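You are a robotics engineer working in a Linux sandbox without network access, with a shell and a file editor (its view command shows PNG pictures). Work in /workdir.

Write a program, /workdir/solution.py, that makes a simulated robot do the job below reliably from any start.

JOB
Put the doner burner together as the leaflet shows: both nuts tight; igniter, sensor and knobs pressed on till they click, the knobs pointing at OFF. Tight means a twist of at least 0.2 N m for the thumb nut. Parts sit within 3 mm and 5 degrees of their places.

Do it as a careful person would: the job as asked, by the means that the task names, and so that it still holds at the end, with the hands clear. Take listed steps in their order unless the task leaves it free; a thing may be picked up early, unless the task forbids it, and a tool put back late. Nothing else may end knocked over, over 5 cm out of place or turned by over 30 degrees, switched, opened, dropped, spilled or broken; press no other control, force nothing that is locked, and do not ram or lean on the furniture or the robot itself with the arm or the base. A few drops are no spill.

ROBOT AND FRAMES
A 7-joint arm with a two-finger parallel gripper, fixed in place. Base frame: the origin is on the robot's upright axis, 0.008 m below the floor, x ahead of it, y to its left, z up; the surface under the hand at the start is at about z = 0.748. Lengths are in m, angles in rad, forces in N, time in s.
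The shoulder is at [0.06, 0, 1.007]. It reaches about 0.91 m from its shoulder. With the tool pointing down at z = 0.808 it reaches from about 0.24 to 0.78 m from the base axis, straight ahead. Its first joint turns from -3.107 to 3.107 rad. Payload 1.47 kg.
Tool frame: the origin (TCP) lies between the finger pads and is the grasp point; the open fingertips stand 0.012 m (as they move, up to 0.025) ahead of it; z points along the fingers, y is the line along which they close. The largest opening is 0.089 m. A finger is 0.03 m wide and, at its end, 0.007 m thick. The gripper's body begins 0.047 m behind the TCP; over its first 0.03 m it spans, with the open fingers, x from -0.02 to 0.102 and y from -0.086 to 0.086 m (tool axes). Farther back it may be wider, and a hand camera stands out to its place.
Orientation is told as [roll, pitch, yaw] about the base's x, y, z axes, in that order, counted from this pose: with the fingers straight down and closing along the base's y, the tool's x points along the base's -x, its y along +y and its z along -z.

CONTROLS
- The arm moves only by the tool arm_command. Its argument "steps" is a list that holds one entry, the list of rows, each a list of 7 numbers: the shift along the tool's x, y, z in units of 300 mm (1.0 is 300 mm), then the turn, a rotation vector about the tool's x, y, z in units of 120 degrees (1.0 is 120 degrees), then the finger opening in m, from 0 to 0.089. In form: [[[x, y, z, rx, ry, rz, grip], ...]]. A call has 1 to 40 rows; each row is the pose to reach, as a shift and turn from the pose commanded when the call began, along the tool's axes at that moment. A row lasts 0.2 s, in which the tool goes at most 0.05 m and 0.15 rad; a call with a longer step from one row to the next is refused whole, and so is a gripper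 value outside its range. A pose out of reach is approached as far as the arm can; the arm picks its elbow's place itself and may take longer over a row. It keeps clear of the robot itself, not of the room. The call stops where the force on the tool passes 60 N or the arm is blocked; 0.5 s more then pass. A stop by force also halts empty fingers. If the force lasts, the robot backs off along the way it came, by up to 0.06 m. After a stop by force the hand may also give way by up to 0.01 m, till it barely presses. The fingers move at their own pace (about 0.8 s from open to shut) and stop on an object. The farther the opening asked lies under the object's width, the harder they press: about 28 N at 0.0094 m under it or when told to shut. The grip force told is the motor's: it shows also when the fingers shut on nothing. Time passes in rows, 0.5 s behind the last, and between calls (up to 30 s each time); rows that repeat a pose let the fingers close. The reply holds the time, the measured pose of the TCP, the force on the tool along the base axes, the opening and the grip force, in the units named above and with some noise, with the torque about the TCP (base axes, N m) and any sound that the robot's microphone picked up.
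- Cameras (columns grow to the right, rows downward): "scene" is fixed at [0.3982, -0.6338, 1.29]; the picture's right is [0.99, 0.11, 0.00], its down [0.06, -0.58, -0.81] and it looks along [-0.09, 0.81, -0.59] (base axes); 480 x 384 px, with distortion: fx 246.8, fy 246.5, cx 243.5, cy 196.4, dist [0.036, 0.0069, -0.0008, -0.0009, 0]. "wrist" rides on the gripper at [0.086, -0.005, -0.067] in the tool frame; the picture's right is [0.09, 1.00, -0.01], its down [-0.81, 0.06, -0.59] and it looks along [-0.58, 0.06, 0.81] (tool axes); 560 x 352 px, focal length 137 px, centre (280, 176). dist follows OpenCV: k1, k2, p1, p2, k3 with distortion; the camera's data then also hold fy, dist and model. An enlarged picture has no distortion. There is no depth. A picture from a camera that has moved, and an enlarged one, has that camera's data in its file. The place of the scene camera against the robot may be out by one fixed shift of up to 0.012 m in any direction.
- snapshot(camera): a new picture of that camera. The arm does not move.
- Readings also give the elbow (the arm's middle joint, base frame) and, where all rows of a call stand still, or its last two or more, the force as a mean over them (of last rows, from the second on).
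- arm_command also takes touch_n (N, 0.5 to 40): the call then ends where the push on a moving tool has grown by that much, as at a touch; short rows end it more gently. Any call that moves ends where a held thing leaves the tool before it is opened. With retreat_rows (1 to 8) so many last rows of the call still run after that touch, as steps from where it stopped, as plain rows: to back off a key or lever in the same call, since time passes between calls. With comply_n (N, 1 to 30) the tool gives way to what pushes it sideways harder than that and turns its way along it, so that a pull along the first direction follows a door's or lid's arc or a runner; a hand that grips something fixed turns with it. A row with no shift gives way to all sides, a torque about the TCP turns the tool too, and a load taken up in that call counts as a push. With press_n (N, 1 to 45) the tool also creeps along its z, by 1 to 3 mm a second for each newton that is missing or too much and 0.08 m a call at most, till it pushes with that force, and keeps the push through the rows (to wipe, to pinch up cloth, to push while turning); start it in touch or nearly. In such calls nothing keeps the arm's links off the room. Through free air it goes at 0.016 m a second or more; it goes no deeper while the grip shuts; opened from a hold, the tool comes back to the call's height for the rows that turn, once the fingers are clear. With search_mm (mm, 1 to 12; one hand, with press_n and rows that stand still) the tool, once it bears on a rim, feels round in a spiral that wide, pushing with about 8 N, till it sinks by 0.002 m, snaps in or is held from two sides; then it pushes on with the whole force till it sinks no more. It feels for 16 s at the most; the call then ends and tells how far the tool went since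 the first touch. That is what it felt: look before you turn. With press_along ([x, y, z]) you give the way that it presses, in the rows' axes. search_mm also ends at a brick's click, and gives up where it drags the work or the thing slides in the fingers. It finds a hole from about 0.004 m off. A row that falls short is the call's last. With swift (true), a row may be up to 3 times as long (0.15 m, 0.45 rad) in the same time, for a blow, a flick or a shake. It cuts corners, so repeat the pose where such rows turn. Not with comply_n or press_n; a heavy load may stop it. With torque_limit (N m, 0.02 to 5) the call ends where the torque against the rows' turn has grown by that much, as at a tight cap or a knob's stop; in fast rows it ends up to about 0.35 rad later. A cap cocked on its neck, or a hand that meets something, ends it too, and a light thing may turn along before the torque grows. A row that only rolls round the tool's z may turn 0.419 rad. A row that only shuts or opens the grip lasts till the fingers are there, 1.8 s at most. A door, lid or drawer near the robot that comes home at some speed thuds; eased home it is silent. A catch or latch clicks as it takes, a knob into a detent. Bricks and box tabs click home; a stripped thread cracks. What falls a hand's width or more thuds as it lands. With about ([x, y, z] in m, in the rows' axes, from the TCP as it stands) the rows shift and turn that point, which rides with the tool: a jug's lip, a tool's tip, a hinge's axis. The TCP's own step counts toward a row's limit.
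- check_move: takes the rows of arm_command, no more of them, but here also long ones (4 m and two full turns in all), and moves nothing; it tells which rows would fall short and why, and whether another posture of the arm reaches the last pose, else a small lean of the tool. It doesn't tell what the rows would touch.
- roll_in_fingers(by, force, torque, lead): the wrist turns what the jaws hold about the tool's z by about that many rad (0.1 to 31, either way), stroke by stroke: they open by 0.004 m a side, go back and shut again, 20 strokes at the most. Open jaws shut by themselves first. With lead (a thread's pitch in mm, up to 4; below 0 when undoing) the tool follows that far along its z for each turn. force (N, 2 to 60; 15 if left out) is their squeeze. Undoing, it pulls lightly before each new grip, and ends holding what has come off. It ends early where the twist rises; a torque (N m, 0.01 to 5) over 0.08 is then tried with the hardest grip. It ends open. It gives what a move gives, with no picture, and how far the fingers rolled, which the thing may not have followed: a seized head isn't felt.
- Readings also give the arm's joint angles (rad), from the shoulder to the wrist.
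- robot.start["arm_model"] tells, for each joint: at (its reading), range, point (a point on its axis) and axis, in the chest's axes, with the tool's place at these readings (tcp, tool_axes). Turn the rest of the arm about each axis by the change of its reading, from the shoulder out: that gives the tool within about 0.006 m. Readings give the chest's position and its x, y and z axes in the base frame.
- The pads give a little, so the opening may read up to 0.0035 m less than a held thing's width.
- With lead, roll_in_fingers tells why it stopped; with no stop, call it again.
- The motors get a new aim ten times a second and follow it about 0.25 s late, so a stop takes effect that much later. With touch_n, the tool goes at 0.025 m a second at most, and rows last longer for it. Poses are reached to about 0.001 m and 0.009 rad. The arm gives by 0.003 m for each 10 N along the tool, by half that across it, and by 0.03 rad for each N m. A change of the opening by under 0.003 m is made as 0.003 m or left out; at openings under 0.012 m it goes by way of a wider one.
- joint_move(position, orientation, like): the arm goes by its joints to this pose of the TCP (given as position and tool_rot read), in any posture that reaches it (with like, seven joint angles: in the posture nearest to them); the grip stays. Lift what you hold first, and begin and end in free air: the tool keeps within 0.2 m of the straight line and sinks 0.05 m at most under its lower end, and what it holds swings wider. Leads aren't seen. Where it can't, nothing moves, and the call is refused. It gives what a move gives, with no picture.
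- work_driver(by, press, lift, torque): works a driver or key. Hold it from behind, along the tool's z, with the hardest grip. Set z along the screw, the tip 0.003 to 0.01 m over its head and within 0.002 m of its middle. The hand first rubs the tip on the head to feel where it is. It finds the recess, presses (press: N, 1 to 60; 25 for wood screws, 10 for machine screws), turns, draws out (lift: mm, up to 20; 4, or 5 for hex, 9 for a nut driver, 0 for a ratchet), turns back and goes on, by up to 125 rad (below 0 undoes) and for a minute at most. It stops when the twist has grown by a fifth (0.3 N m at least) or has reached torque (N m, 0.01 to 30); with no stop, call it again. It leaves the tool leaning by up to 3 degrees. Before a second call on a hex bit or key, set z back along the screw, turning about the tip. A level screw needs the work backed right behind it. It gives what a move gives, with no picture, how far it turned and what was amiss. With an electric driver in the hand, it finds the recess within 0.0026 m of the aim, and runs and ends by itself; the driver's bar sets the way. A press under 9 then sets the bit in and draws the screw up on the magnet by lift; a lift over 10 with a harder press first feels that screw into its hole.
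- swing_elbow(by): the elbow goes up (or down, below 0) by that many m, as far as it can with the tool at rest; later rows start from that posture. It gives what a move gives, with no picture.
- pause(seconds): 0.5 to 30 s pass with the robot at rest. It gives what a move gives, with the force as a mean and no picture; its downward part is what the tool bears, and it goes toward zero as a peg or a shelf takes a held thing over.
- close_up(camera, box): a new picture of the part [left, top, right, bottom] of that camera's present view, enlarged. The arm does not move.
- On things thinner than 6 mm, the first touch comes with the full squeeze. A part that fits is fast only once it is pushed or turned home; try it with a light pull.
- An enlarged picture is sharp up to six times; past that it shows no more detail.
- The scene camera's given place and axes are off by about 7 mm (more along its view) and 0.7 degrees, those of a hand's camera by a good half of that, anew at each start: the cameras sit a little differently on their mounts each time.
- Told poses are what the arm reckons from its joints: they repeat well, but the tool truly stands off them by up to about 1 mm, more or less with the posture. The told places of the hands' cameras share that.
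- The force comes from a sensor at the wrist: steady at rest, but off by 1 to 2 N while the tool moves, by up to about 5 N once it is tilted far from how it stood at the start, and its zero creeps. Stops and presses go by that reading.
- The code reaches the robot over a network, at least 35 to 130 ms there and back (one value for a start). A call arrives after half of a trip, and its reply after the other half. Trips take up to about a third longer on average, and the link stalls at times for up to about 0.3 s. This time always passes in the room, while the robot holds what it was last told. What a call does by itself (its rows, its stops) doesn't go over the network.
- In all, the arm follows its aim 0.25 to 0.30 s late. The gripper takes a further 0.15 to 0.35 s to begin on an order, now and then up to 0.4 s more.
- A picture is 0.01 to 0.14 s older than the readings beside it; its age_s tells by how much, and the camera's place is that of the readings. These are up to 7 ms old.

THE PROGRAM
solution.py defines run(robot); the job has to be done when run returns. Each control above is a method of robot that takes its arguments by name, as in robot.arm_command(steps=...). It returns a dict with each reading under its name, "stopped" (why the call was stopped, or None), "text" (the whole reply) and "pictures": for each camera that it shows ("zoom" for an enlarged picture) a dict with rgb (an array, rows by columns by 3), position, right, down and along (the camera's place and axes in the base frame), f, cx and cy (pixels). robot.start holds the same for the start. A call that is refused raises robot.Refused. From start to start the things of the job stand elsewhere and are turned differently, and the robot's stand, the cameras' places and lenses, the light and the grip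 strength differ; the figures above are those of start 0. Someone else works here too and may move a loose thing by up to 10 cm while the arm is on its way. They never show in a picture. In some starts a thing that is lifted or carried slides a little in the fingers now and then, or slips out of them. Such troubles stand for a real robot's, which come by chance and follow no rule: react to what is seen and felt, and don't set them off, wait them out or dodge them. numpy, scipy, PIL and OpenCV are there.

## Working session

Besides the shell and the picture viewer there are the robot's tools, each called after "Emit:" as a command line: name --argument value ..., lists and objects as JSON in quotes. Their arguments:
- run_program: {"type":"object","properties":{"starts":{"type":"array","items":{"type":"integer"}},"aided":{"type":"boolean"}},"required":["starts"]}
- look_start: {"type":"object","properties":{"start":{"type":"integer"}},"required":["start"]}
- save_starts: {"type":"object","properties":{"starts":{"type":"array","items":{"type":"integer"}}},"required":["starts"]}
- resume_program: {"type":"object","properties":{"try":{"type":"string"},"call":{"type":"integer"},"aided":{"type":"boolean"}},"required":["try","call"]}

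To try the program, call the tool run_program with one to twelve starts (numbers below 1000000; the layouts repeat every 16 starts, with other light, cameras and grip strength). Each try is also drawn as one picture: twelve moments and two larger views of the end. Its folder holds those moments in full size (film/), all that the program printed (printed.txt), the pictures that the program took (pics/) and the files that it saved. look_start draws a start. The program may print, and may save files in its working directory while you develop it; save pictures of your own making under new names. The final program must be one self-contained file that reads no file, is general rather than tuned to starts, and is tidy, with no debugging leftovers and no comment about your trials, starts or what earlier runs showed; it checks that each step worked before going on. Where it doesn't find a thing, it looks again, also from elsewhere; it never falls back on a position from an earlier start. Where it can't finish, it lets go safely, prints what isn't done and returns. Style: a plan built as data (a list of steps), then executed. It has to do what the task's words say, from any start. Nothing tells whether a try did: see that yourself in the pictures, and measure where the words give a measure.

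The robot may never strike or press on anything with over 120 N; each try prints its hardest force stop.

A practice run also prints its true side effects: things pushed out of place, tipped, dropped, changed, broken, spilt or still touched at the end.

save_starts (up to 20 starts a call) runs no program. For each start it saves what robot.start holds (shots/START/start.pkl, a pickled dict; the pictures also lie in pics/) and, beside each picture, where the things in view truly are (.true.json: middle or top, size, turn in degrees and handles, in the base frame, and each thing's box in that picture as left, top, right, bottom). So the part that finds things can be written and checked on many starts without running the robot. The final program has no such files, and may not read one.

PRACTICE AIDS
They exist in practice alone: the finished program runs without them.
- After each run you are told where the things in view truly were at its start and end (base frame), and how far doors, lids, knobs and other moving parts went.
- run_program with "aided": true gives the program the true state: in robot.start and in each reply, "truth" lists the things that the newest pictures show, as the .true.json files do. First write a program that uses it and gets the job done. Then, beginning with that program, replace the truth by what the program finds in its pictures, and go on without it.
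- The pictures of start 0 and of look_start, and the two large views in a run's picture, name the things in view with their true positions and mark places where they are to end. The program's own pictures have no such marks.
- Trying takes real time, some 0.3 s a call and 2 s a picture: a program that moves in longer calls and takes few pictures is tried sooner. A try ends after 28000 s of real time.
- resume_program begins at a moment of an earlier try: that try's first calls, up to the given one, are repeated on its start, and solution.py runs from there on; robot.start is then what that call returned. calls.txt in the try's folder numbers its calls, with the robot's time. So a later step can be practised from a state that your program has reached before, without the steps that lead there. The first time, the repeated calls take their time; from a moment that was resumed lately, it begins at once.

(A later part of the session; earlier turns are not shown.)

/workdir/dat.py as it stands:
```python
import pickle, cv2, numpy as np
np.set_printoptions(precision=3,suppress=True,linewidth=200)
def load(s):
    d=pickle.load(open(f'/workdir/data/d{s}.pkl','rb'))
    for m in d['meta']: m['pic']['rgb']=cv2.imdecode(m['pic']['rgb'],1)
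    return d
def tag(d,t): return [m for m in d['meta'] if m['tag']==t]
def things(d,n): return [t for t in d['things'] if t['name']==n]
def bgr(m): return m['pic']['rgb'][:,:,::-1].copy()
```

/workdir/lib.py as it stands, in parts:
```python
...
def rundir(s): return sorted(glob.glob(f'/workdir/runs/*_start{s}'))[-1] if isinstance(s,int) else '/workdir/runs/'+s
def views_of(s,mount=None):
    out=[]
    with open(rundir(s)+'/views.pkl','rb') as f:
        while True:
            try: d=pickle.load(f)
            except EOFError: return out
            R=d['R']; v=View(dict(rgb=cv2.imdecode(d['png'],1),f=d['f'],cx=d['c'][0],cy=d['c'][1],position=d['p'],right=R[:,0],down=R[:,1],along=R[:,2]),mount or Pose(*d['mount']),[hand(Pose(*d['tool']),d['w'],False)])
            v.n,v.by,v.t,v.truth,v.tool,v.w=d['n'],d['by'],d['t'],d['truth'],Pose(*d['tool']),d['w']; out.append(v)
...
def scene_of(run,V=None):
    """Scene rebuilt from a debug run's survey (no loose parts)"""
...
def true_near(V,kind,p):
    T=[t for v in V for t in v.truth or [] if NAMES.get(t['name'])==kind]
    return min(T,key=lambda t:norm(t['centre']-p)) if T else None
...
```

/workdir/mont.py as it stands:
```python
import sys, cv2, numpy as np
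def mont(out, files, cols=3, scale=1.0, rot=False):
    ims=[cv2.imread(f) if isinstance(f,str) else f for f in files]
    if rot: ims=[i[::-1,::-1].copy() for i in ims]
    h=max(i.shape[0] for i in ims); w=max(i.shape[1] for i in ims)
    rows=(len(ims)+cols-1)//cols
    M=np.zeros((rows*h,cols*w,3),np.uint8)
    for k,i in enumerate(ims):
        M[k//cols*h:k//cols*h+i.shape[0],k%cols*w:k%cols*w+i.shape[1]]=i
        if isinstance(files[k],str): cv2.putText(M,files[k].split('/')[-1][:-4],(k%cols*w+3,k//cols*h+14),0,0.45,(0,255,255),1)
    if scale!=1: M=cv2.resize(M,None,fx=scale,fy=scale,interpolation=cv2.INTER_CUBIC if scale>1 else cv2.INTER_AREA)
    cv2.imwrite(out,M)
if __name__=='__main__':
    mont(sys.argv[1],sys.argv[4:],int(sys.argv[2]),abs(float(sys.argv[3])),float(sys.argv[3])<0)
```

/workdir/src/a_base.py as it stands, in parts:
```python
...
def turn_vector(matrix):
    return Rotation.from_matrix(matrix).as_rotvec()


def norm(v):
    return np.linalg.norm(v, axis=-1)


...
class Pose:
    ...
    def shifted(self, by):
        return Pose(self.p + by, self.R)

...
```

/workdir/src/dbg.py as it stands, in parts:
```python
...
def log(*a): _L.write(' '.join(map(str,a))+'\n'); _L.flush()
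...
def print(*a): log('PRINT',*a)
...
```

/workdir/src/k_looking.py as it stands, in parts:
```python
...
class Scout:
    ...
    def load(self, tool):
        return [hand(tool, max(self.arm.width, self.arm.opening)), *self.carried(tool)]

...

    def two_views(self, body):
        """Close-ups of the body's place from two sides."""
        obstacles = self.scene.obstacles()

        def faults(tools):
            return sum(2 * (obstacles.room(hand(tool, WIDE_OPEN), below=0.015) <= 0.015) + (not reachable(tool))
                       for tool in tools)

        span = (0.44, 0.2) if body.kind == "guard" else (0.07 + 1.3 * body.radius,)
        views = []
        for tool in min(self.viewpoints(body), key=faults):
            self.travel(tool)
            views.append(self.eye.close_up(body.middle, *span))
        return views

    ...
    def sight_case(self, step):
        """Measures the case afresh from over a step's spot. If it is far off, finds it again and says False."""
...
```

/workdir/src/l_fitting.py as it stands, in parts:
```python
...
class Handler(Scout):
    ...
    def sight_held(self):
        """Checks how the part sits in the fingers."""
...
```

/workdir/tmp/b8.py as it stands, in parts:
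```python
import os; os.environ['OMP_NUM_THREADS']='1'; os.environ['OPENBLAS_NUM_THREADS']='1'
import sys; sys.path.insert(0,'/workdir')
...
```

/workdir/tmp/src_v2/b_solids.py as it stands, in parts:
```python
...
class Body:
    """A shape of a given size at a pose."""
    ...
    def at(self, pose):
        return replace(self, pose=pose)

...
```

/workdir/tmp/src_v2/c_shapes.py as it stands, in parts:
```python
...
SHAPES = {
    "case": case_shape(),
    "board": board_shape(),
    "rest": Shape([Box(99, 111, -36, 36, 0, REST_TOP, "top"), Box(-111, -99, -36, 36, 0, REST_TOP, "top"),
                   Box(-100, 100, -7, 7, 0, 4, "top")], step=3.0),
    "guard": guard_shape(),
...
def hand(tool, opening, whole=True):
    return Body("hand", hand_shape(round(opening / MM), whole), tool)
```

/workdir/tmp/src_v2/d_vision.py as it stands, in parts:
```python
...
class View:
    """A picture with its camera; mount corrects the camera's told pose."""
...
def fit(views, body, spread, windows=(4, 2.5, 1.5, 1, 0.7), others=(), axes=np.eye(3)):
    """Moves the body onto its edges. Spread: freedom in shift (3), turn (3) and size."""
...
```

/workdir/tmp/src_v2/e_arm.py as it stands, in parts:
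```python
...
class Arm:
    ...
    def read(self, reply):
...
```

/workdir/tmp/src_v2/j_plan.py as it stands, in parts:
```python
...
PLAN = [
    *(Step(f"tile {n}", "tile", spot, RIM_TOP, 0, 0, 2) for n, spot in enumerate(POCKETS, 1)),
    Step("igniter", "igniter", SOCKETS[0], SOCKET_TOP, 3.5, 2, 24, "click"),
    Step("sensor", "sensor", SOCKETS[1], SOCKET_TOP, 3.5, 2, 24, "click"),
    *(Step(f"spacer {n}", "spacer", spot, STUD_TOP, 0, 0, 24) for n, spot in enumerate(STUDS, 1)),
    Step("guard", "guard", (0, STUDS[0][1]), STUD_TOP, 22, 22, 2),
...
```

Emit:
run_program --starts '[2,9]' --aided true

```text
start 2: the program ran to its end; ended at 1350 s after 805 calls; force stops 0; side effects: the hand isn't clear of st knob1; picture: runs/021_start2/film.png
truly, at the start (base frame, m): burner case middle [0.676, -0.073, 0.786], turned -114.0 degrees; burner tile middle [0.801, 0.21, 0.745], turned -75.0 degrees; burner tile middle [0.682, 0.259, 0.745], turned 68.0 degrees; burner tile middle [0.454, 0.054, 0.745], turned 118.0 degrees; burner tile middle [0.408, 0.22, 0.745], turned 2.0 degrees; burner guard middle [0.52, 0.03, 0.756], turned 66.0 degrees; spacer middle [0.494, -0.58, 0.75], turned 85.0 degrees; spacer middle [0.417, -0.151, 0.75], turned -106.0 degrees; thumb nut middle [0.485, -0.456, 0.754], turned 28.0 degrees; gas knob middle [0.429, -0.358, 0.761], turned 130.0 degrees; spark igniter middle [0.538, -0.398, 0.773], turned 173.0 degrees; thumb nut middle [0.63, -0.338, 0.745], turned 138.0 degrees; gas knob middle [0.273, -0.366, 0.753], turned -113.0 degrees; flame sensor middle [0.53, -0.459, 0.773], turned -173.0 degrees; guard rest middle [0.54, 0.021, 0.745], turned -109.0 degrees
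truly, at the end (base frame, m): burner case middle [0.674, -0.072, 0.786], turned -114.0 degrees; burner tile middle [0.728, -0.042, 0.792], turned 66.0 degrees; burner tile middle [0.698, -0.111, 0.792], turned 66.0 degrees; burner tile middle [0.668, -0.178, 0.792], turned -114.0 degrees; burner tile middle [0.759, 0.026, 0.792], turned 66.0 degrees; burner guard middle [0.736, -0.087, 0.812], turned 57.0 degrees; spacer middle [0.783, 0.082, 0.796], turned 150.0 degrees; thumb nut middle [0.643, -0.234, 0.824], turned -31.0 degrees; gas knob middle [0.698, 0.077, 0.805], turned -114.0 degrees; spark igniter middle [0.699, 0.012, 0.813], turned -138.0 degrees; thumb nut middle [0.783, 0.082, 0.824], turned 68.0 degrees; gas knob middle [0.59, -0.167, 0.805], turned -114.0 degrees; flame sensor middle [0.639, -0.125, 0.813], turned -135.0 degrees; guard rest middle [0.541, 0.021, 0.745], turned -109.0 degrees; parts board middle [0.507, -0.371, 0.75], turned -108.0 degrees; burner leaflet middle [0.908, -0.129, 0.879], turned -107.0 degrees

start 9: the program ran to its end; ended at 1249 s after 777 calls; force stops 0; side effects: none; picture: runs/021_start9/film.png
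truly, at the start (base frame, m): burner case middle [0.709, 0.038, 0.793], turned -92.0 degrees; burner tile middle [0.519, 0.399, 0.755], turned 79.0 degrees; burner tile middle [0.385, 0.11, 0.755], turned 13.0 degrees; burner tile middle [0.511, 0.263, 0.755], turned 142.0 degrees; burner tile middle [0.629, 0.404, 0.755], turned -86.0 degrees; burner guard middle [0.535, 0.022, 0.767], turned 113.0 degrees; spacer middle [0.439, -0.005, 0.76], turned 130.0 degrees; spacer middle [0.724, -0.378, 0.76], turned -22.0 degrees; thumb nut middle [0.753, -0.258, 0.756], turned 45.0 degrees; gas knob middle [0.516, -0.254, 0.77], turned -168.0 degrees; spark igniter middle [0.595, -0.392, 0.782], turned -113.0 degrees; thumb nut middle [0.489, -0.012, 0.756], turned 118.0 degrees; gas knob middle [0.62, -0.462, 0.763], turned -117.0 degrees; flame sensor middle [0.597, -0.299, 0.782], turned 80.0 degrees; guard rest middle [0.554, 0.027, 0.756], turned -80.0 degrees
truly, at the end (base frame, m): burner case middle [0.709, 0.038, 0.793], turned -92.0 degrees; burner tile middle [0.743, 0.014, 0.799], turned 88.0 degrees; burner tile middle [0.746, 0.083, 0.799], turned 89.0 degrees; burner tile middle [0.74, -0.056, 0.799], turned 88.0 degrees; burner tile middle [0.748, 0.154, 0.799], turned -92.0 degrees; burner guard middle [0.745, 0.049, 0.818], turned -92.0 degrees; thumb nut middle [0.739, -0.112, 0.829], turned -180.0 degrees; gas knob middle [0.678, 0.176, 0.811], turned -93.0 degrees; spark igniter middle [0.702, 0.12, 0.819], turned -54.0 degrees; thumb nut middle [0.75, 0.21, 0.829], turned -91.0 degrees; gas knob middle [0.67, -0.072, 0.811], turned -92.0 degrees; flame sensor middle [0.697, -0.019, 0.819], turned 103.0 degrees; guard rest middle [0.553,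 0.026, 0.756], turned -80.0 degrees; parts board middle [0.538, -0.302, 0.76], turned -71.0 degrees; burner leaflet middle [0.961, 0.111, 0.876], turned -72.0 degrees
```

```bash
cd /workdir && ./sm 021; cat runs/021_start2/printed.txt | head; ls runs/021_start2
```

```text
== /workdir/runs/021_start2 14 steps
  SETDOWN tile
PRINT nut 1: the nut does not go in
  SETDOWN nut
TTTTTTTTTTTTTTTT
== /workdir/runs/021_start9 14 steps
PRINT spacer 1: the fingers did not get hold of the spacer
TTTTTTTTTTTTTTTT
calls.txt
film
film.png
log.txt
pics
printed.txt
solution.py
views.pkl
```

View /workdir/runs/021_start2/film.png

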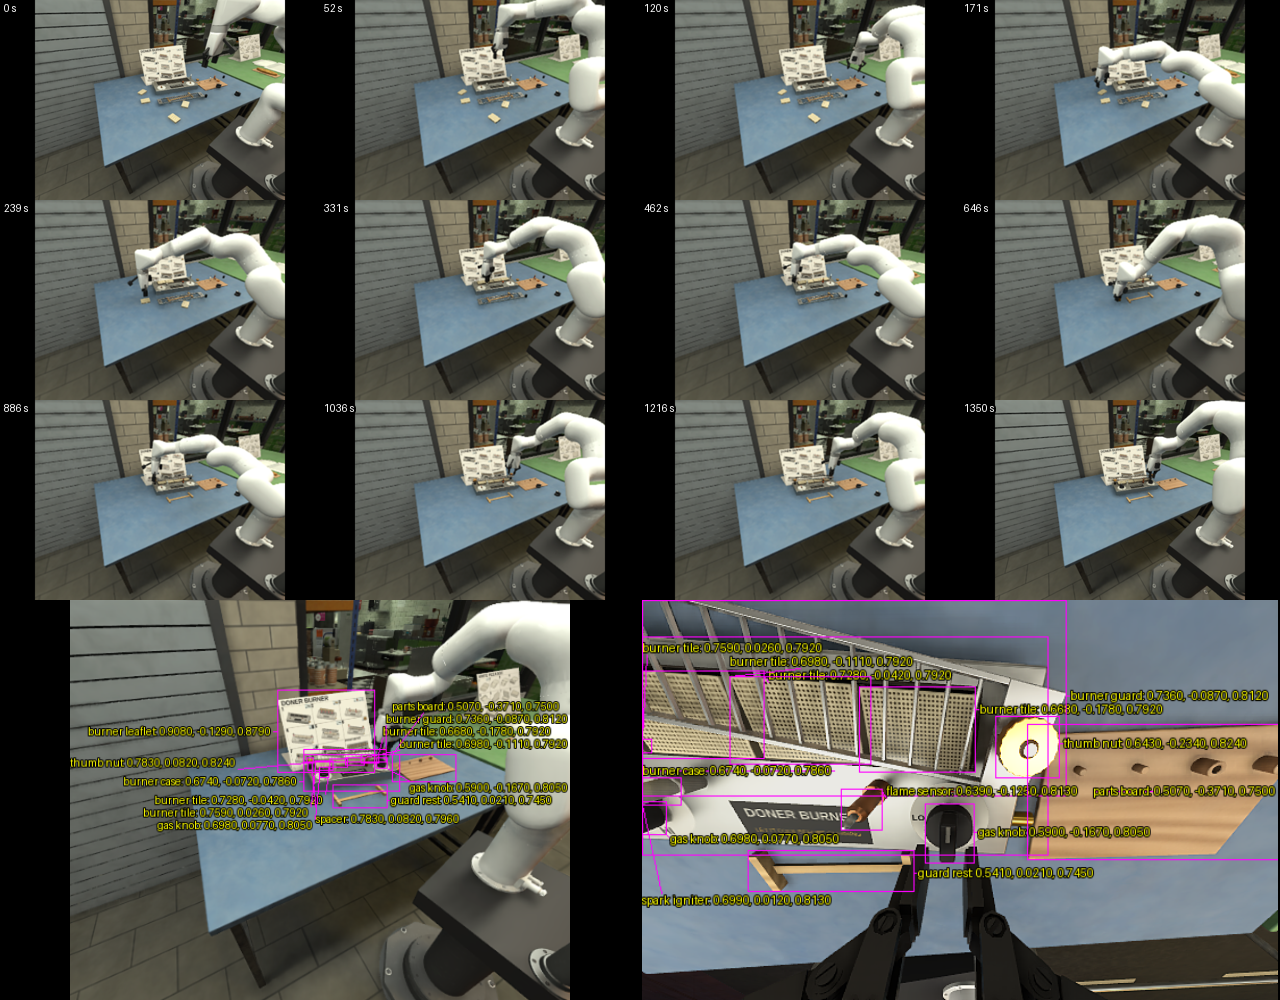

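```bash
cd /workdir && ./ctx 021_start2 "STEP guard" 0 95 1 200
```

```text
STEP guard cpu69
 t516.3 go<fly_over [ 0.4422 -0.0358 0.9015] y2.50 l0.01 q3 -0.19 q7 0.59 F [ 0.7 -0.3 0.5] T [0.04 0.09 0.03] w25.6 0
 t518.0 go<fly_over [0.5187 0.1314 0.9014] y2.88 l0.00 q3 -0.00 q7 0.54 F [ 0.8 -0.3 0.4] T [0.03 0.11 0.02] w25.6 0
 RECOG inspect v[107, 108] guard[0.5203 0.0289 0.7554] yaw65 tilt0 -> guard[0.5188 0.0301 0.7539] yaw65 tilt5 0.76 TRUE d[0.2 0.9 1.1] yaw66 tilt5
 PICK guard[0.5188 0.0301 0.7539] yaw65 tilt5 lean5 roll-1.0 play14
 t522.8 go<fly_over [0.5172 0.0307 0.8328] y-2.00 l0.10 q3 -0.01 q7 -1.00 F [ 0.6 -0.2 0.6] T [0.03 0.07 0.01] w73.2 0
 match pick v[109] 0.75 guard[0.5192 0.0299 0.7539] yaw65 tilt5 TRUE d[-0.2 1.1 1.1] yaw66 tilt5
 t524.0 go<settle [0.5186 0.0307 0.7949] y-2.00 l0.10 q3 -0.02 q7 -0.98 F [ 0.6 -0.1 0.9] T [0.02 0.1 0.02] w73.2 0
 t524.8 go<settle [0.5179 0.0305 0.7958] y-2.00 l0.10 q3 -0.02 q7 -0.98 F [ 0.6 -0.4 0.7] T [0.05 0.08 0.02] w73.2 0
 t526.6 lower<pick [0.5181 0.0305 0.7676] y-2.00 l0.10 q3 -0.02 q7 -0.97 F [ 0.6 -0.1 0.6] T [0.02 0.08 0.02] w73.2 0
 t528.2 grip<pick [0.5179 0.0305 0.7669] y-2.00 l0.10 q3 -0.02 q7 -0.96 F [ 0.4 -0.2 0.6] T [-0.04 0.09 -0.03] w59.6 28
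 t529.4 go<pick [0.5179 0.0305 0.7871] y-2.00 l0.10 q3 -0.02 q7 -0.97 F [ 0.7 -0.2 -3.1] T [0.03 0.09 0.01] w59.6 28
 t530.8 go<fly_over [0.5176 0.0309 0.8764] y-2.00 l0.10 q3 -0.01 q7 -1.00 F [ 0.4 -0.3 -3.1] T [0.03 0.06 0.02] w59.6 28
 t532.8 go<fly_over [ 0.7164 -0.0777 0.8723] y-2.00 l0.01 q3 -0.09 q7 -1.28 F [ 0.7 0.1 -2.8] T [0. 0.08 0.02] w59.6 28
 match sight_case v[110] 0.59 case[ 0.6769 -0.0749 0.785 ] yaw-115 tilt0 TRUE d[-0.9 1.9 1. ] yaw-114 tilt0
 match sight_held v[111] 0.72 guard[ 0.7161 -0.077 0.8592] yaw65 tilt0 TRUE d[-0.1 -0. -0.2] yaw65 tilt0
 t537.0 go<settle [ 0.7162 -0.079 0.8567] y-2.00 l0.01 q3 -0.09 q7 -1.28 F [ 0.4 -0.2 -2.8] T [0.02 0.04 0.02] w59.6 28
 t539.3 lower<put_in [ 0.7159 -0.0794 0.8379] y-2.00 l0.00 q3 -0.08 q7 -1.29 F [ 0.7 -0.8 -1.3] T [0.18 0.04 0.01] w59.6 28 stopped in row 9: TOUCH
 t540.4 lower<put_in [ 0.716 -0.079 0.8379] y-2.00 l0.01 q3 -0.08 q7 -1.29 F [ 0.4 -0.6 -1.7] T [0.22 0. 0.03] w59.6 28 stopped in row 3: TOUCH
 t541.4 go<fly_over [ 0.7151 -0.0785 0.8723] y-2.00 l0.01 q3 -0.08 q7 -1.28 F [ 0.7 -0.2 -3.4] T [0.04 0.1 0.02] w59.6 28
 t542.2 go<fly_over [ 0.7162 -0.0781 0.8725] y-2.00 l0.02 q3 -0.09 q7 -1.27 F [ 0.3 -0.4 -3.6] T [0.07 0.05 0.02] w59.6 28
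 match sight_case v[112] 0.63 case[ 0.6771 -0.0749 0.785 ] yaw-115 tilt0 TRUE d[-1.1 1.9 1. ] yaw-114 tilt0
 match sight_held v[113] 0.68 guard[ 0.7151 -0.077 0.8578] yaw65 tilt3 TRUE d[ 0.9 -0. 3.2] yaw65 tilt3
 t546.5 go<settle [ 0.7171 -0.0788 0.858 ] y-2.00 l0.09 q3 -0.11 q7 -1.24 F [ 0.5 0.1 -3.4] T [0.01 0.06 0.02] w59.6 28
 t547.3 go<settle [ 0.7176 -0.078 0.858 ] y-2.00 l0.08 q3 -0.10 q7 -1.25 F [ 0.6 -0.1 -3.5] T [0.01 0.08 0.01] w59.6 28
 t549.3 lower<put_in [ 0.7178 -0.0784 0.845 ] y-2.00 l0.07 q3 -0.10 q7 -1.25 F [ 0.5 -0.3 -3.3] T [0.05 0.06 0.02] w59.6 28 stopped in row 7: TOUCH
 t550.7 lower<put_in [ 0.7178 -0.0775 0.8417] y-2.00 l0.07 q3 -0.10 q7 -1.25 F [ 0.8 -0.2 -1.9] T [0.26 0.02 0.02] w59.6 28 stopped in row 4: TOUCH
 t552.1 lower<put_in [ 0.7177 -0.0783 0.8371] y-2.00 l0.08 q3 -0.10 q7 -1.24 F [ 0.3 -0.5 -1.3] T [ 0.25 -0.04 0.01] w59.6 28 stopped in row 4: TOUCH
 t553.2 lower<put_in [ 0.7179 -0.0779 0.8371] y-2.00 l0.08 q3 -0.10 q7 -1.24 F [ 0.8 -0.3 -1.4] T [ 0.22 -0.03 -0.02] w59.6 28 stopped in row 3: TOUCH
 t554.6 grip<let_go [ 0.718 -0.0778 0.8372] y-2.00 l0.08 q3 -0.10 q7 -1.24 F [ 0.4 -0.3 -0.1] T [0.05 0.05 0.02] w66.0 0
 t555.6 let_go<put_in [ 0.7176 -0.0776 0.8575] y-2.00 l0.08 q3 -0.10 q7 -1.24 F [ 0.3 -0.3 0.5] T [0.07 0.03 0.02] w66.0 0
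 t558.9 go<fly_over [ 0.6359 -0.1436 0.96 ] y2.56 l0.01 q3 -0.41 q7 0.23 F [ 0.5 -0.4 0.6] T [0.06 0.05 0.02] w66.0 0
 t560.5 go<fly_over [0.7149 0.0258 0.9588] y2.85 l0.01 q3 -0.27 q7 0.26 F [ 0.5 -0.4 1. ] T [0.04 0.05 0. ] w66.0 0
 match sight_case v[116] 0.74 case[ 0.6768 -0.0739 0.785 ] yaw-115 tilt0 TRUE d[-0.8 0.9 1. ] yaw-114 tilt0
 RECOG check v[114, 115] guard[ 0.7158 -0.0768 0.8122] yaw65 tilt0 -> guard[ 0.7153 -0.0783 0.812 ] yaw66 tilt0 0.49 TRUE d[ 2.7 1.3 14. ] yaw65 tilt5
 CHECKED guard 21.9
STEP nut 1 cpu79
 t565.0 go<fly_over [ 0.6292 -0.3308 0.84 ] y1.81 l0.01 q3 -0.50 q7 0.60 F [1. 0.2 0.8] T [-0.03 0.1 0.02] w66.0 0
 t568.1 go<fly_over [ 0.6251 -0.3401 0.84 ] y-2.87 l0.01 q3 -0.23 q7 -0.90 F [ 0.5 -0.2 0.5] T [0.03 0.06 0.02] w66.0 0
 RECOG inspect v[117, 118] nut[ 0.6308 -0.3379 0.745 ] yaw-0 tilt0 -> nut[ 0.6294 -0.3388 0.7441] yaw-0 tilt0 0.87 TRUE d[0.6 0.8 0.9] yaw138 tilt0
 PICK nut[ 0.6294 -0.3388 0.7441] yaw-0 tilt0 lean13 roll-0.9 play14
 t571.4 go<fly_over [ 0.6371 -0.3366 0.8369] y-2.88 l0.22 q3 -0.14 q7 -1.03 F [ 0.4 -0.3 0.5] T [0.03 0.06 0.03] w43.2 0
 match pick v[119] 0.85 nut[ 0.6294 -0.3387 0.7441] yaw-0 tilt0 TRUE d[0.6 0.7 0.9] yaw138 tilt0
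 t572.7 go<settle [ 0.6367 -0.3373 0.7922] y-2.88 l0.22 q3 -0.12 q7 -1.06 F [0.5 0. 1.1] T [-0.02 0.11 0.03] w43.2 0
 t573.5 go<settle [ 0.6362 -0.337 0.7899] y-2.88 l0.23 q3 -0.11 q7 -1.08 F [ 0.2 -0.1 0.8] T [0.02 0.04 0.02] w43.2 0
 t575.1 lower<pick [ 0.6369 -0.3367 0.7681] y-2.88 l0.23 q3 -0.10 q7 -1.09 F [0.4 0. 0.9] T [-0.02 0.08 0.02] w43.2 0
 t576.7 grip<pick [ 0.6369 -0.3368 0.7683] y-2.88 l0.23 q3 -0.10 q7 -1.09 F [ 0.4 -0.1 0.8] T [-0.01 0.08 0.03] w29.6 27
 t577.9 go<pick [ 0.6361 -0.3362 0.7878] y-2.88 l0.23 q3 -0.11 q7 -1.07 F [ 0.5 -0.3 -0.2] T [0.03 0.08 0.03] w29.6 27
 t579.4 go<fly_over [ 0.636 -0.336 0.8841] y-2.88 l0.23 q3 -0.13 q7 -1.01 F [ 0.4 -0.3 -0.5] T [0.05 0.06 0.04] w29.6 27
 t582.7 go<fly_over [0.7953 0.0809 0.8845] y-3.05 l0.23 q3 -0.17 q7 -0.05 F [0.6 0. 0.1] T [0. 0.11 0.02] w29.6 27
 match sight_case v[120] 0.67 case[ 0.6771 -0.0725 0.785 ] yaw-115 tilt0 TRUE d[-1.1 -0.5 1. ] yaw-114 tilt0
 match sight_held v[121] 0.82 nut[0.7876 0.0803 0.8607] yaw-10 tilt0 TRUE d[0.4 0.7 1.3] yaw129 tilt0
 t584.3 go<settle [0.7952 0.0821 0.873 ] y-3.05 l0.24 q3 -0.16 q7 -0.05 F [ 0.2 -0.2 3.2] T [-0.01 0.11 0.01] w29.6 27
 t585.1 go<settle [0.7956 0.0822 0.873 ] y-3.05 l0.24 q3 -0.16 q7 -0.05 F [-0.8 -0.4 5.9] T [0.03 0.18 0.02] w29.6 27
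 t585.9 go<settle [0.7961 0.0821 0.873 ] y-3.05 l0.24 q3 -0.16 q7 -0.05 F [-0.8 -0.1 7.7] T [0.07 0.19 0.01] w29.6 27
 t587.1 lower<put_in [0.7966 0.0814 0.8732] y-3.05 l0.24 q3 -0.17 q7 -0.04 F [ 1.3 -0.1 1.7] T [0.03 0.13 0.03] w29.6 27 stopped in row 3: TOUCH
 t588.1 go<fly_over [0.7958 0.0815 0.8829] y-3.05 l0.24 q3 -0.17 q7 -0.04 F [ 0.4 -0.1 0. ] T [0. 0.07 0.03] w29.6 27
 t588.9 go<fly_over [0.7954 0.0822 0.8829] y-3.05 l0.23 q3 -0.16 q7 -0.05 F [ 0.5 -0.1 0.1] T [0.02 0.09 0.03] w29.6 27
 match sight_case v[122] 0.67 case[ 0.6773 -0.0732 0.785 ] yaw-115 tilt0 TRUE d[-1.3 0.2 1. ] yaw-114 tilt0
 match sight_held v[123] 0.80 nut[0.7876 0.0813 0.86 ] yaw-10 tilt0 TRUE d[0.4 0.7 1. ] yaw129 tilt1
 t590.5 go<settle [0.7961 0.0821 0.8722] y-3.05 l0.23 q3 -0.16 q7 -0.04 F [ 0. -1. 4.4] T [0.1 0.16 0.05] w29.6 28
 t591.3 go<settle [0.7962 0.0818 0.8722] y-3.05 l0.24 q3 -0.16 q7 -0.04 F [-0.5 -0.3 6.3] T [0.1 0.18 0.05] w29.6 26
 t592.1 go<settle [0.7965 0.0816 0.8722] y-3.06 l0.24 q3 -0.16 q7 -0.04 F [-1.3 -0.1 8.4] T [0.09 0.22 0.03] w29.6 27
 t593.4 lower<put_in [0.7959 0.0815 0.8716] y-3.06 l0.24 q3 -0.16 q7 -0.04 F [ 0.1 -0.2 1.6] T [0.02 0.14 0.03] w30.0 27 stopped in row 4: TOUCH
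 t610.6 feel_for_hole<put_in [0.7943 0.0825 0.8714] y-3.03 l0.23 q3 -0.14 q7 -0.06 F [ 0.2 -0.4 5.9] T [0.06 0.14 0.06] w29.6 27 the tool went since the first touch: [-0.0005, 0.0016, -0.0002]
 t611.8 lower<put_in [0.7938 0.0833 0.8719] y-3.05 l0.24 q3 -0.15 q7 -0.04 F [ 0.1 -0.5 1.7] T [0.02 0.13 0.03] w29.6 27 stopped in row 3: TOUCH
 t613.4 go<fly_over [0.7938 0.0842 0.8829] y-3.05 l0.24 q3 -0.15 q7 -0.03 F [0.5 0.1 0.1] T [-0.01 0.1 0.02] w29.6 27
 t614.2 go<fly_over [0.7958 0.083 0.8828] y-3.05 l0.23 q3 -0.15 q7 -0.03 F [ 0.5 0. -0.2] T [-0.01 0.07 0.02] w29.6 27
 match sight_case v[124] 0.68 case[ 0.6773 -0.073 0.785 ] yaw-115 tilt0 TRUE d[-1.3 -0. 1. ] yaw-114 tilt0
 match sight_held v[125] 0.81 nut[0.7876 0.082 0.8609] yaw-10 tilt0 TRUE d[0.4 1. 1.1] yaw131 tilt3
 t615.7 go<settle [0.797 0.0828 0.8714] y-3.05 l0.22 q3 -0.15 q7 -0.03 F [ 0.6 -0.1 3.5] T [-0.01 0.09 0.02] w29.6 27
 t616.5 go<settle [0.7972 0.0827 0.8714] y-3.05 l0.22 q3 -0.15 q7 -0.03 F [-0.7 0.4 6.4] T [0.03 0.15 0.02] w29.6 27
 t617.3 go<settle [0.7973 0.0825 0.8715] y-3.05 l0.23 q3 -0.15 q7 -0.04 F [-0.1 1.2 7.9] T [ 0.07 0.14 -0.01] w29.6 27
 t618.5 lower<put_in [0.7967 0.0817 0.8713] y-3.05 l0.23 q3 -0.15 q7 -0.03 F [0.3 0.1 1.8] T [0.02 0.13 0.02] w29.6 26 stopped in row 3: TOUCH
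 t635.7 feel_for_hole<put_in [0.7972 0.0819 0.8706] y-3.05 l0.23 q3 -0.14 q7 -0.02 F [ 0.2 -0.3 5.9] T [0.07 0.12 0.01] w29.6 26 the tool went since the first touch: [0.0005, 0.0002, -0.0006]
 t636.8 lower<put_in [0.7966 0.0812 0.8712] y-3.05 l0.23 q3 -0.14 q7 -0.03 F [0.6 0.4 2.1] T [0.03 0.09 0.02] w29.6 26 stopped in row 3: TOUCH
PRINT nut 1: the nut does not go in
 t637.6 rise<free_hand [0.7958 0.0808 0.8809] y-3.06 l0.22 q3 -0.14 q7 -0.02 F [ 0.8 -0.3 0.1] T [0.03 0.13 0.03] w29.6 26
 SETDOWN nut
 t640.2 go<fly_over [0.6279 0.1711 0.8411] y-2.88 l0.21 q3 -0.10 q7 0.00 F [ 0.3 -0.2 0.2] T [0.02 0.06 0.03] w29.6 26
 match sight_held v[126] 0.81 nut[0.6196 0.169 0.8196] yaw-0 tilt0 TRUE d[0.4 1. 1.4] yaw142 tilt2
 t641.5 go<fly_over [0.6288 0.1706 0.8408] y-2.88 l0.20 q3 -0.10 q7 0.01 F [ 0.4 -0.4 -0.1] T [0.05 0.06 0.03] w29.6 26
 t642.7 go<travel [0.6283 0.17 0.7813] y-2.88 l0.20 q3 -0.09 q7 -0.00 F [ 0.3 -0.2 -0.1] T [0.02 0.06 0.03] w29.6 26
 t645.5 lower<lay_down [0.6291 0.1707 0.7657] y-2.88 l0.20 q3 -0.08 q7 -0.01 F [ 0.5 -0.1 1. ] T [-0.01 0.06 0.02] w29.6 27 stopped in row 10: TOUCH
 t646.8 lower<lay_down [0.6278 0.1707 0.7656] y-2.88 l0.21 q3 -0.08 q7 -0.01 F [0. 0.2 0.9] T [-0.03 0.04 0.01] w29.6 26 stopped in row 2: TOUCH
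 t648.2 grip<let_go [0.6279 0.1706 0.7656] y-2.88 l0.21 q3 -0.08 q7 -0.01 F [0.1 0. 0.7] T [0. 0.02 0.02] w36.4 0
 t649.2 let_go<lay_down [0.6276 0.1703 0.7891] y-2.88 l0.21 q3 -0.08 q7 -0.00 F [0.4 0. 0.4] T [-0.01 0.07 0.03] w36.4 0
STEP nut 1 cpu84
 t650.4 go<fly_over [0.6281 0.1701 0.8395] y-2.88 l0.21 q3 -0.09 q7 0.01 F [ 0.3 -0.2 1. ] T [0. 0.08 0.02] w36.4 0
 t652.4 go<fly_over [0.613 0.1707 0.8367] y2.63 l0.01 q3 -0.21 q7 0.72 F [ 0.6 -0.3 0.2] T [0.04 0.08 0.03] w36.4 0
 t655.6 go<fly_over [0.6167 0.1612 0.8373] y-2.05 l0.00 q3 0.07 q7 -0.78 F [ 0.2 -0.1 0.6] T [0.02 0.03 0.02] w36.4 0
 RECOG inspect v[127, 128] nut[0.6194 0.1685 0.7442] yaw-0 tilt0 -> nut[0.6206 0.1676 0.745 ] yaw-0 tilt0 0.85 TRUE d[-0.6 1.4 0. ] yaw142 tilt0
 PICK nut[0.6206 0.1676 0.745 ] yaw-0 tilt0 lean8 roll0.0 play14
 t659.0 go<fly_over [0.6279 0.1691 0.8376] y-2.88 l0.14 q3 -0.07 q7 -0.00 F [ 0.5 -0.4 0.7] T [0.04 0.08 0.04] w43.6 0
 match pick v[129] 0.85 nut[0.6204 0.1678 0.745 ] yaw-0 tilt0 TRUE d[-0.4 1.2 0. ] yaw142 tilt0
 t660.5 go<settle [0.6272 0.1687 0.7889] y-2.88 l0.14 q3 -0.06 q7 -0.01 F [ 0.5 -0.5 0.5] T [0.07 0.08 0.03] w43.6 0
```

```bash
cd /workdir && cat > tmp/att.py <<'EOF'
import sys,re,glob,numpy as np
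np.set_printoptions(precision=1,suppress=True,linewidth=200)
for d in sorted(sum([glob.glob(f'/workdir/runs/{r}_start*') for r in sys.argv[1:]],[])):
    out=[];st=None
    for l in open(d+'/log.txt'):
        if l.startswith('STEP'): st=[''.join(l.split()[1:-1]).replace('spacer','sp').replace('tile','t').replace('igniter','ig').replace('sensor','se').replace('knob','k').replace('nut','n').replace('guard','G'),0,0,None]; out.append(st)
        m=re.search(r'match sight_case.*TRUE d\[(.*?)\]',l)
        if m: dc=np.array(m[1].split(),float)
        m=re.search(r'match sight_held.*TRUE d\[(.*?)\]',l)
        if m and st[3] is None and 'dc' in dir(): st[3]=np.linalg.norm((np.array(m[1].split(),float)-dc)[:2])
        if 'lower<put_in' in l and 'settle' in prev: st[1]+=1
        if 'feel_for' in l or 'wiggle' in l: st[2]+=1
        prev=l
    print(d.split('/')[-1],' '.join('%s%s%s'%(s[0],'' if s[3] is None else '(%.1f)'%s[3],'' if s[1]<2 and not s[2] else '*%d/%d'%(s[1],s[2])) for s in out))
EOF
python3 tmp/att.py 015 016 021; for s in 0 1 3 6 7 8; do echo "-- $s"; awk '/STEP guard/{f=1} /STEP nut 1/{f=0} f' runs/016_start$s/log.txt | grep -E "put_in|sight_" | grep -v fly_over | sed 's/  */ /g; s/q3.*F \[/F[/' | cut -c1-190 | head -9; done
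```

```text
015_start21 t1(0.7) t2(1.0) t3(1.0) t4(1.3) ig(1.0) se(2.3) sp1(1.1) sp2(0.8) G(1.6) n1(0.5) n2(1.3) k1(1.1) k2(1.6)
016_start0 t1 t1 t1(1.6) t2(2.1) t3(1.2) t4(1.0) ig(2.2) se(0.9) sp1(1.7) sp2(1.6) G(1.4) n1(0.4) n2(2.0) k1(0.6) k2(1.0)
016_start1 t1(2.0) t2 t2(2.3) t3(1.1) t4(1.7) ig(1.1) se(1.8) sp1(2.7) sp2(1.5) G G G(5.3) n1(0.6) n2(2.4) k1(1.4) k2(2.1)
016_start2 t1 t1 t1 t1 t1 t1
016_start3 t1(0.4) t2(1.6) t3(1.3) t4(1.9) ig(1.2) se(2.4) sp1(0.7) sp2(2.8) G(0.4)
016_start4 t1(0.9) t2(1.7) t3(0.3) t4(0.8) ig(1.5) se(0.9) sp1(1.7) sp2(1.6) G(1.9) G G G G G
016_start6 t1(1.9) t2(1.2) t3(2.3) t4(2.4) ig(0.8) se(0.2) sp1(1.6) sp2(2.8) G(11.9) n1(1.3) n2(1.1) k1(1.6) k1(1.4) k1 k1 k1 k1
016_start7 t1(0.8) t2(0.9) t3(1.6) t4(1.4) t4(0.8) ig(1.2) se(1.6) sp1(0.9) sp2(0.3) G(0.8) n1(1.0) n2(0.7) k1(0.8) k2(1.3)
016_start8 t1(0.4) t2(0.4) t3(1.4) t4(1.0) ig(0.6) se(2.8) sp1(0.9) sp2(1.8) G(1.0) n1 n1(0.6) n2(0.3) k1(1.0) k2(1.5)
021_start2 t1(0.9) t2(0.6) t3(1.4) t4(1.5) ig(1.0) se(2.9)*2/1 sp1(0.8) sp2(2.5) G(2.1)*2/0 n1(1.9)*3/2 n1(0.7)*2/1 n2(0.9) k1(1.2)*2/1 k2(2.2)
021_start9 t1(1.4) t2(1.5)*2/0 t3(2.1) t4(1.7) ig(1.0) se(1.2) sp1 sp1(0.7)*2/0 sp2(3.2)*2/1 G(1.2) n1(0.4) n2(1.9) k1(0.9) k2(0.9)*2/0
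-- 0
 match sight_case v[108] 0.68 case[0.644 0.0719 0.79 ] yaw-98 tilt0 TRUE d[-0. 1.1 0. ] yaw-98 tilt0
 match sight_held v[109] 0.74 guard[0.6782 0.0783 0.8677] yaw83 tilt0 TRUE d[-0.2 -0.3 0.3] yaw-98 tilt0
 match sight_held v[109] 0.47 guard[0.6789 0.0787 0.8688] yaw82 tilt0 TRUE d[-0.9 -0.7 -0.8] yaw-98 tilt0
 t547.3 lower<put_in [0.6788 0.08 0.8339] y-1.71 l0.01 F[-0.1 0. -2.7] T [ 0.04 -0.03 0.01] w53.2 28 stopped in row 10: TOUCH
 t548.3 lower<put_in [0.6791 0.0804 0.8326] y-1.71 l0.01 F[-0.7 -0.4 -0.9] T [ 0.29 0. -0.03] w53.2 28
-- 1
 match sight_case v[118] 0.78 case[0.6543 0.3507 0.7781] yaw-87 tilt0 TRUE d[-1.3 2.3 0.9] yaw-88 tilt0
 match sight_held v[119] 0.79 guard[0.6849 0.3638 0.8574] yaw93 tilt2 TRUE d[ 0.1 -2.8 0.6] yaw-88 tilt1
 match sight_held v[119] 0.60 guard[0.6845 0.3637 0.8574] yaw93 tilt2 TRUE d[ 0.5 -2.7 0.6] yaw-88 tilt1
 t590.0 lower<put_in [0.6852 0.3623 0.8427] y-1.53 l0.08 F[-0.1 0.1 -0.4] T [-0.2 -0.02 0.02] w52.8 28 stopped in row 4: TOUCH
 t591.1 lower<put_in [0.6857 0.3619 0.8423] y-1.53 l0.08 F[-0.5 -0.1 -1. ] T [-0.19 -0.02 -0.05] w52.8 28 stopped in row 3: TOUCH
 t596.7 press<put_in [0.6852 0.3667 0.8197] y-1.52 l0.09 F[-0.3 0.2 1.9] T [-0.16 -0.03 -0.02] w52.3 28 the tool went since the first touch: [-0.0005, 0.0042, -0.0226] stopped in row 5: it s
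-- 3
 match sight_case v[102] 0.73 case[ 0.6735 -0.0314 0.7932] yaw-86 tilt0 TRUE d[-0.5 1.4 0.8] yaw-86 tilt0
 match sight_held v[103] 0.67 guard[ 0.7077 -0.0138 0.8702] yaw94 tilt1 TRUE d[-0.7 1.8 -9.2] yaw94 tilt1
 match sight_held v[103] 0.52 guard[ 0.7083 -0.017 0.8705] yaw94 tilt0 TRUE d[-1.3 5. -9.5] yaw94 tilt1
 t507.1 lower<put_in [ 0.7068 -0.0156 0.8653] y1.64 l0.01 F[-0.6 -0.4 -1.7] T [ 0.2 -0.03 0.01] w56.5 28 stopped in row 3: TOUCH
 t513.8 press<put_in [ 0.7078 -0.019 0.8408] y1.64 l0.06 F[-0.3 -0.2 0.9] T [ 0.03 -0.06 0.01] w56.5 28 the tool went since the first touch: [0.0013, -0.003, -0.0243] stopped in row 5: it sa
 t514.9 lower<put_in [ 0.7079 -0.0195 0.8409] y1.64 l0.05 F[-0.3 -0.4 -1.8] T [-0.05 -0.05 0. ] w56.5 28 stopped in row 3: TOUCH
 t532.1 press<put_in [ 0.7056 -0.0185 0.8387] y1.66 l0.02 F[-0.5 -0.4 2.6] T [ 0.12 0.01 -1.24] w56.5 28 the tool went since the first touch: [-0.0025, 0.0009, -0.0022]
 t533.1 lower<put_in [ 0.7054 -0.0183 0.8387] y1.66 l0.02 F[ 0.2 -0.3 -0.9] T [ 0.09 -0.06 -0.15] w56.5 27 stopped in row 2: TOUCH
 t539.5 press<put_in [ 0.7063 -0.0181 0.8388] y1.65 l0.03 F[-0.2 -1.6 3. ] T [ 0.19 -0.04 -0.01] w56.5 28 the tool went since the first touch: [0.0007, 0.0003, 0.0] stopped in row 5: it sank
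-- 6
 match sight_case v[106] 0.70 case[0.6787 0.1386 0.7915] yaw-80 tilt0 TRUE d[-0.7 -0.6 1.5] yaw-80 tilt0
 match sight_held v[107] 0.78 guard[0.7107 0.1671 0.8686] yaw100 tilt1 TRUE d[ 2.3 -12.1 0.4] yaw100 tilt1
 match sight_held v[107] 0.56 guard[0.7127 0.1587 0.8681] yaw100 tilt0 TRUE d[ 0.3 -3.7 0.9] yaw100 tilt1
 t546.5 lower<put_in [0.7116 0.1591 0.8405] y-1.39 l0.01 F[-1. 1.1 -3.6] T [ 0.15 -0.08 0.04] w58.5 28 stopped in row 10: TOUCH
 t547.8 lower<put_in [0.7116 0.159 0.8392] y-1.40 l0.01 F[-0.6 0.8 -2. ] T [ 0.37 -0.07 0.02] w58.5 28 stopped in row 3: TOUCH
 t548.9 lower<put_in [0.7116 0.1591 0.8392] y-1.40 l0.01 F[-0.7 0.3 -1.7] T [ 0.36 -0.06 0.04] w58.5 28 stopped in row 3: TOUCH
 t555.7 press<put_in [0.7115 0.1592 0.8389] y-1.38 l0.03 F[-2.1 1.7 2.3] T [ 0.03 -0.08 -0.14] w58.8 28 the tool went since the first touch: [-0.0002, 0.0001, -0.0003] stopped in row 5: it s
 t556.8 lower<put_in [0.7121 0.1593 0.8389] y-1.38 l0.02 F[-0.9 0. -1.1] T [ 0.14 -0.08 -0.03] w58.5 28 stopped in row 2: TOUCH
 t561.4 press<put_in [0.7122 0.1612 0.8303] y-1.38 l0.03 F[-1.6 -0.3 0.8] T [ 0.07 -0.13 0.02] w58.5 28 the tool went since the first touch: [-0.0001, 0.0019, -0.0084] stopped in row 5: it s
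-- 7
 match sight_case v[125] 0.77 case[0.6559 0.2036 0.7896] yaw-84 tilt0 TRUE d[0.1 1.4 1.4] yaw-84 tilt0
 match sight_held v[126] 0.77 guard[0.6878 0.2194 0.8682] yaw97 tilt1 TRUE d[0.2 0.6 0.8] yaw-84 tilt0
 match sight_held v[126] 0.47 guard[0.6883 0.2201 0.8688] yaw97 tilt0 TRUE d[-0.3 -0.1 0.2] yaw-84 tilt0
 t658.2 lower<put_in [0.6875 0.2205 0.8303] y-1.46 l0.00 F[ 0.4 0.3 -2.1] T [-0.06 0.05 -0.01] w53.3 26
-- 8
 match sight_case v[110] 0.76 case[0.7258 0.1933 0.792 ] yaw-74 tilt0 TRUE d[-0.8 0.7 0. ] yaw-73 tilt0
 match sight_held v[111] 0.74 guard[0.7551 0.216 0.8724] yaw107 tilt6 TRUE d[-0.1 0. -0.4] yaw-73 tilt6
 match sight_held v[111] 0.61 guard[0.7554 0.2159 0.873 ] yaw107 tilt5 TRUE d[-0.4 0.1 -1. ] yaw-73 tilt6
 t628.7 lower<put_in [0.7531 0.2145 0.8336] y-1.29 l0.07 F[ 0.3 -0.9 -1. ] T [-0.09 -0.06 0.06] w53.9 28
```

```bash
cd /workdir && cat > tmp/b9.py <<'EOF'
"""collect sight_case views with true spot positions"""
import os; os.environ['OMP_NUM_THREADS']='1'; os.environ['OPENBLAS_NUM_THREADS']='1'
import sys,re; sys.path.insert(0,'/workdir')
from lib import *
out=[]
for run in sys.argv[1:]:
    run=run.split('/')[-1]; V=views_of(run); scene=scene_of(run,V); done=set()
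    L=open(rundir(run)+'/log.txt').read().split('\n')
    for i,l in enumerate(L):
        if l.startswith('STEP'): name=' '.join(l.split()[1:-1]); k=[s.name for s in PLAN].index(name); st=PLAN[k]
        m=re.search(r'match sight_case v\[(\d+)\]',l)
        if m and 'sight_held' in L[i+1] and name not in done:
            n=int(m[1]); done.add(name); spot=scene.case.out([*st.spot,st.rest])
            later=[v for v in V[n:n+9] if v.by=='two_views'][:2]
            t=true_near(later,st.kind,spot); h=true_near([V[n+1]],st.kind,V[n+1].tool.p)
            if not t or norm((t['centre']-spot)[:2])>0.008 or not h: continue
            c0=true_near([V[n]],'case',spot); c1=true_near(later,'case',spot)
            def pack(v): return dict(rgb=v.rgb.astype('u1'),f=v.f,cx=v.centre[0]+.5,cy=v.centre[1]+.5,position=v.pose.p,right=v.pose.R[:,0],down=v.pose.R[:,1],along=v.pose.R[:,2],tool=(v.tool.p,v.tool.R),w=v.w)
            hm=re.search(r'sight_held v\S+ \S+ \w+\[(.*?)\]',L[i+2] if 'sight_held' in L[i+2] else L[i+1])
            out.append((run,k,pack(V[n]),pack(V[n+1]),(scene.case.pose.p,scene.case.pose.R,scene.scale),np.array(t['centre'])+np.subtract(c0['centre'],c1['centre']),np.array(h['centre']),np.array(hm[1].split(),float)))
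pickle.dump(out,open('tmp/spots.pkl','wb')); print(len(out))
EOF
python3 tmp/b9.py runs/015_start21 runs/016_start{0,1,3,4,6,7,8} runs/021_start*
cat > tmp/b10.py <<'EOF'
import os; os.environ['OMP_NUM_THREADS']='1'; os.environ['OPENBLAS_NUM_THREADS']='1'
import sys,re; sys.path.insert(0,'/workdir')
from lib import *
np.set_printoptions(precision=1,suppress=True,linewidth=200)
E={};R_={}
for run,k,d,dh,(p,R,sc),t,h,hb in pickle.load(open('tmp/spots.pkl','rb')):
    st=PLAN[k]; tool=Pose(*d['tool']); v=View(d,blockers=[hand(tool,d['w'],False)]); case=Body('case',SHAPES['case'],Pose(p,R),sc)
    others=[Body(s.kind,SHAPES[s.kind],Pose(case.out([*s.spot,s.home]),R),sc) for s in PLAN[:k]]
    b=Body(st.kind,SHAPES[st.kind],Pose(R=R),sc); others.append(b.at(b.pose.shifted(h-b.middle)))
    c=fit([v],case,[0.01,0.01,0,0,0,0.03,0],(4,3,2,1.5,1,1),others)
    e=[((x.out([*st.spot,0])-t)@R)[:2]*1000 for x in (case,c)]+[((hb-h)@R)[:2]*1000]
    e.append(e[1]-e[2]); e.append(e[0]-e[2]); e.append([np.degrees(turn_vector(c.pose.R@R.T)[2])*10,0])
    E.setdefault(st.name,[]).append(e); R_.setdefault(run,[]).append(e)
print('calib-case | sighted | held | sighted-held | calib-held | dyaw(0.1deg)')
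for D in E,R_:
    for n,e in D.items(): e=np.array(e); print('%-11s'%n,len(e),'mean',*e.mean(0),'sd',*e.std(0))
e=np.concatenate([v for n,v in E.items() if n!='guard']); print('all',*e.mean(0),'rms',*np.sqrt((e**2).mean(0)).round(2))
EOF
python3 tmp/b10.py
```

```text
Traceback (most recent call last):
  File "/workdir/tmp/b9.py", line 7, in <module>
    run=run.split('/')[-1]; V=views_of(run); scene=scene_of(run,V); done=set()
                                                   ~~~~~~~~^^^^^^^
  File "/workdir/lib.py", line 83, in scene_of
    case=fit(C,case,[.05,.05,.05,0,0,.2,.1],(14,12,10,8,6,5,4,3,2,2,1.5,1,1)); p,R,sc,rest=case.pose.p,case.pose.R,case.scale,None
  File "/workdir/src/d_vision.py", line 159, in fit
    x = robust_solve(errors_of, x, found, window * MM, np.asarray(spread, float))
  File "/workdir/src/d_vision.py", line 119, in robust_solve
    weights = np.concatenate([edges.weights for edges in found])
ValueError: need at least one array to concatenate
Traceback (most recent call last):
  File "/workdir/tmp/b10.py", line 6, in <module>
    for run,k,d,dh,(p,R,sc),t,h,hb in pickle.load(open('tmp/spots.pkl','rb')):
                                                  ~~~~^^^^^^^^^^^^^^^^^^^^^^
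FileNotFoundError: [Errno 2] No such file or directory: 'tmp/spots.pkl'
```

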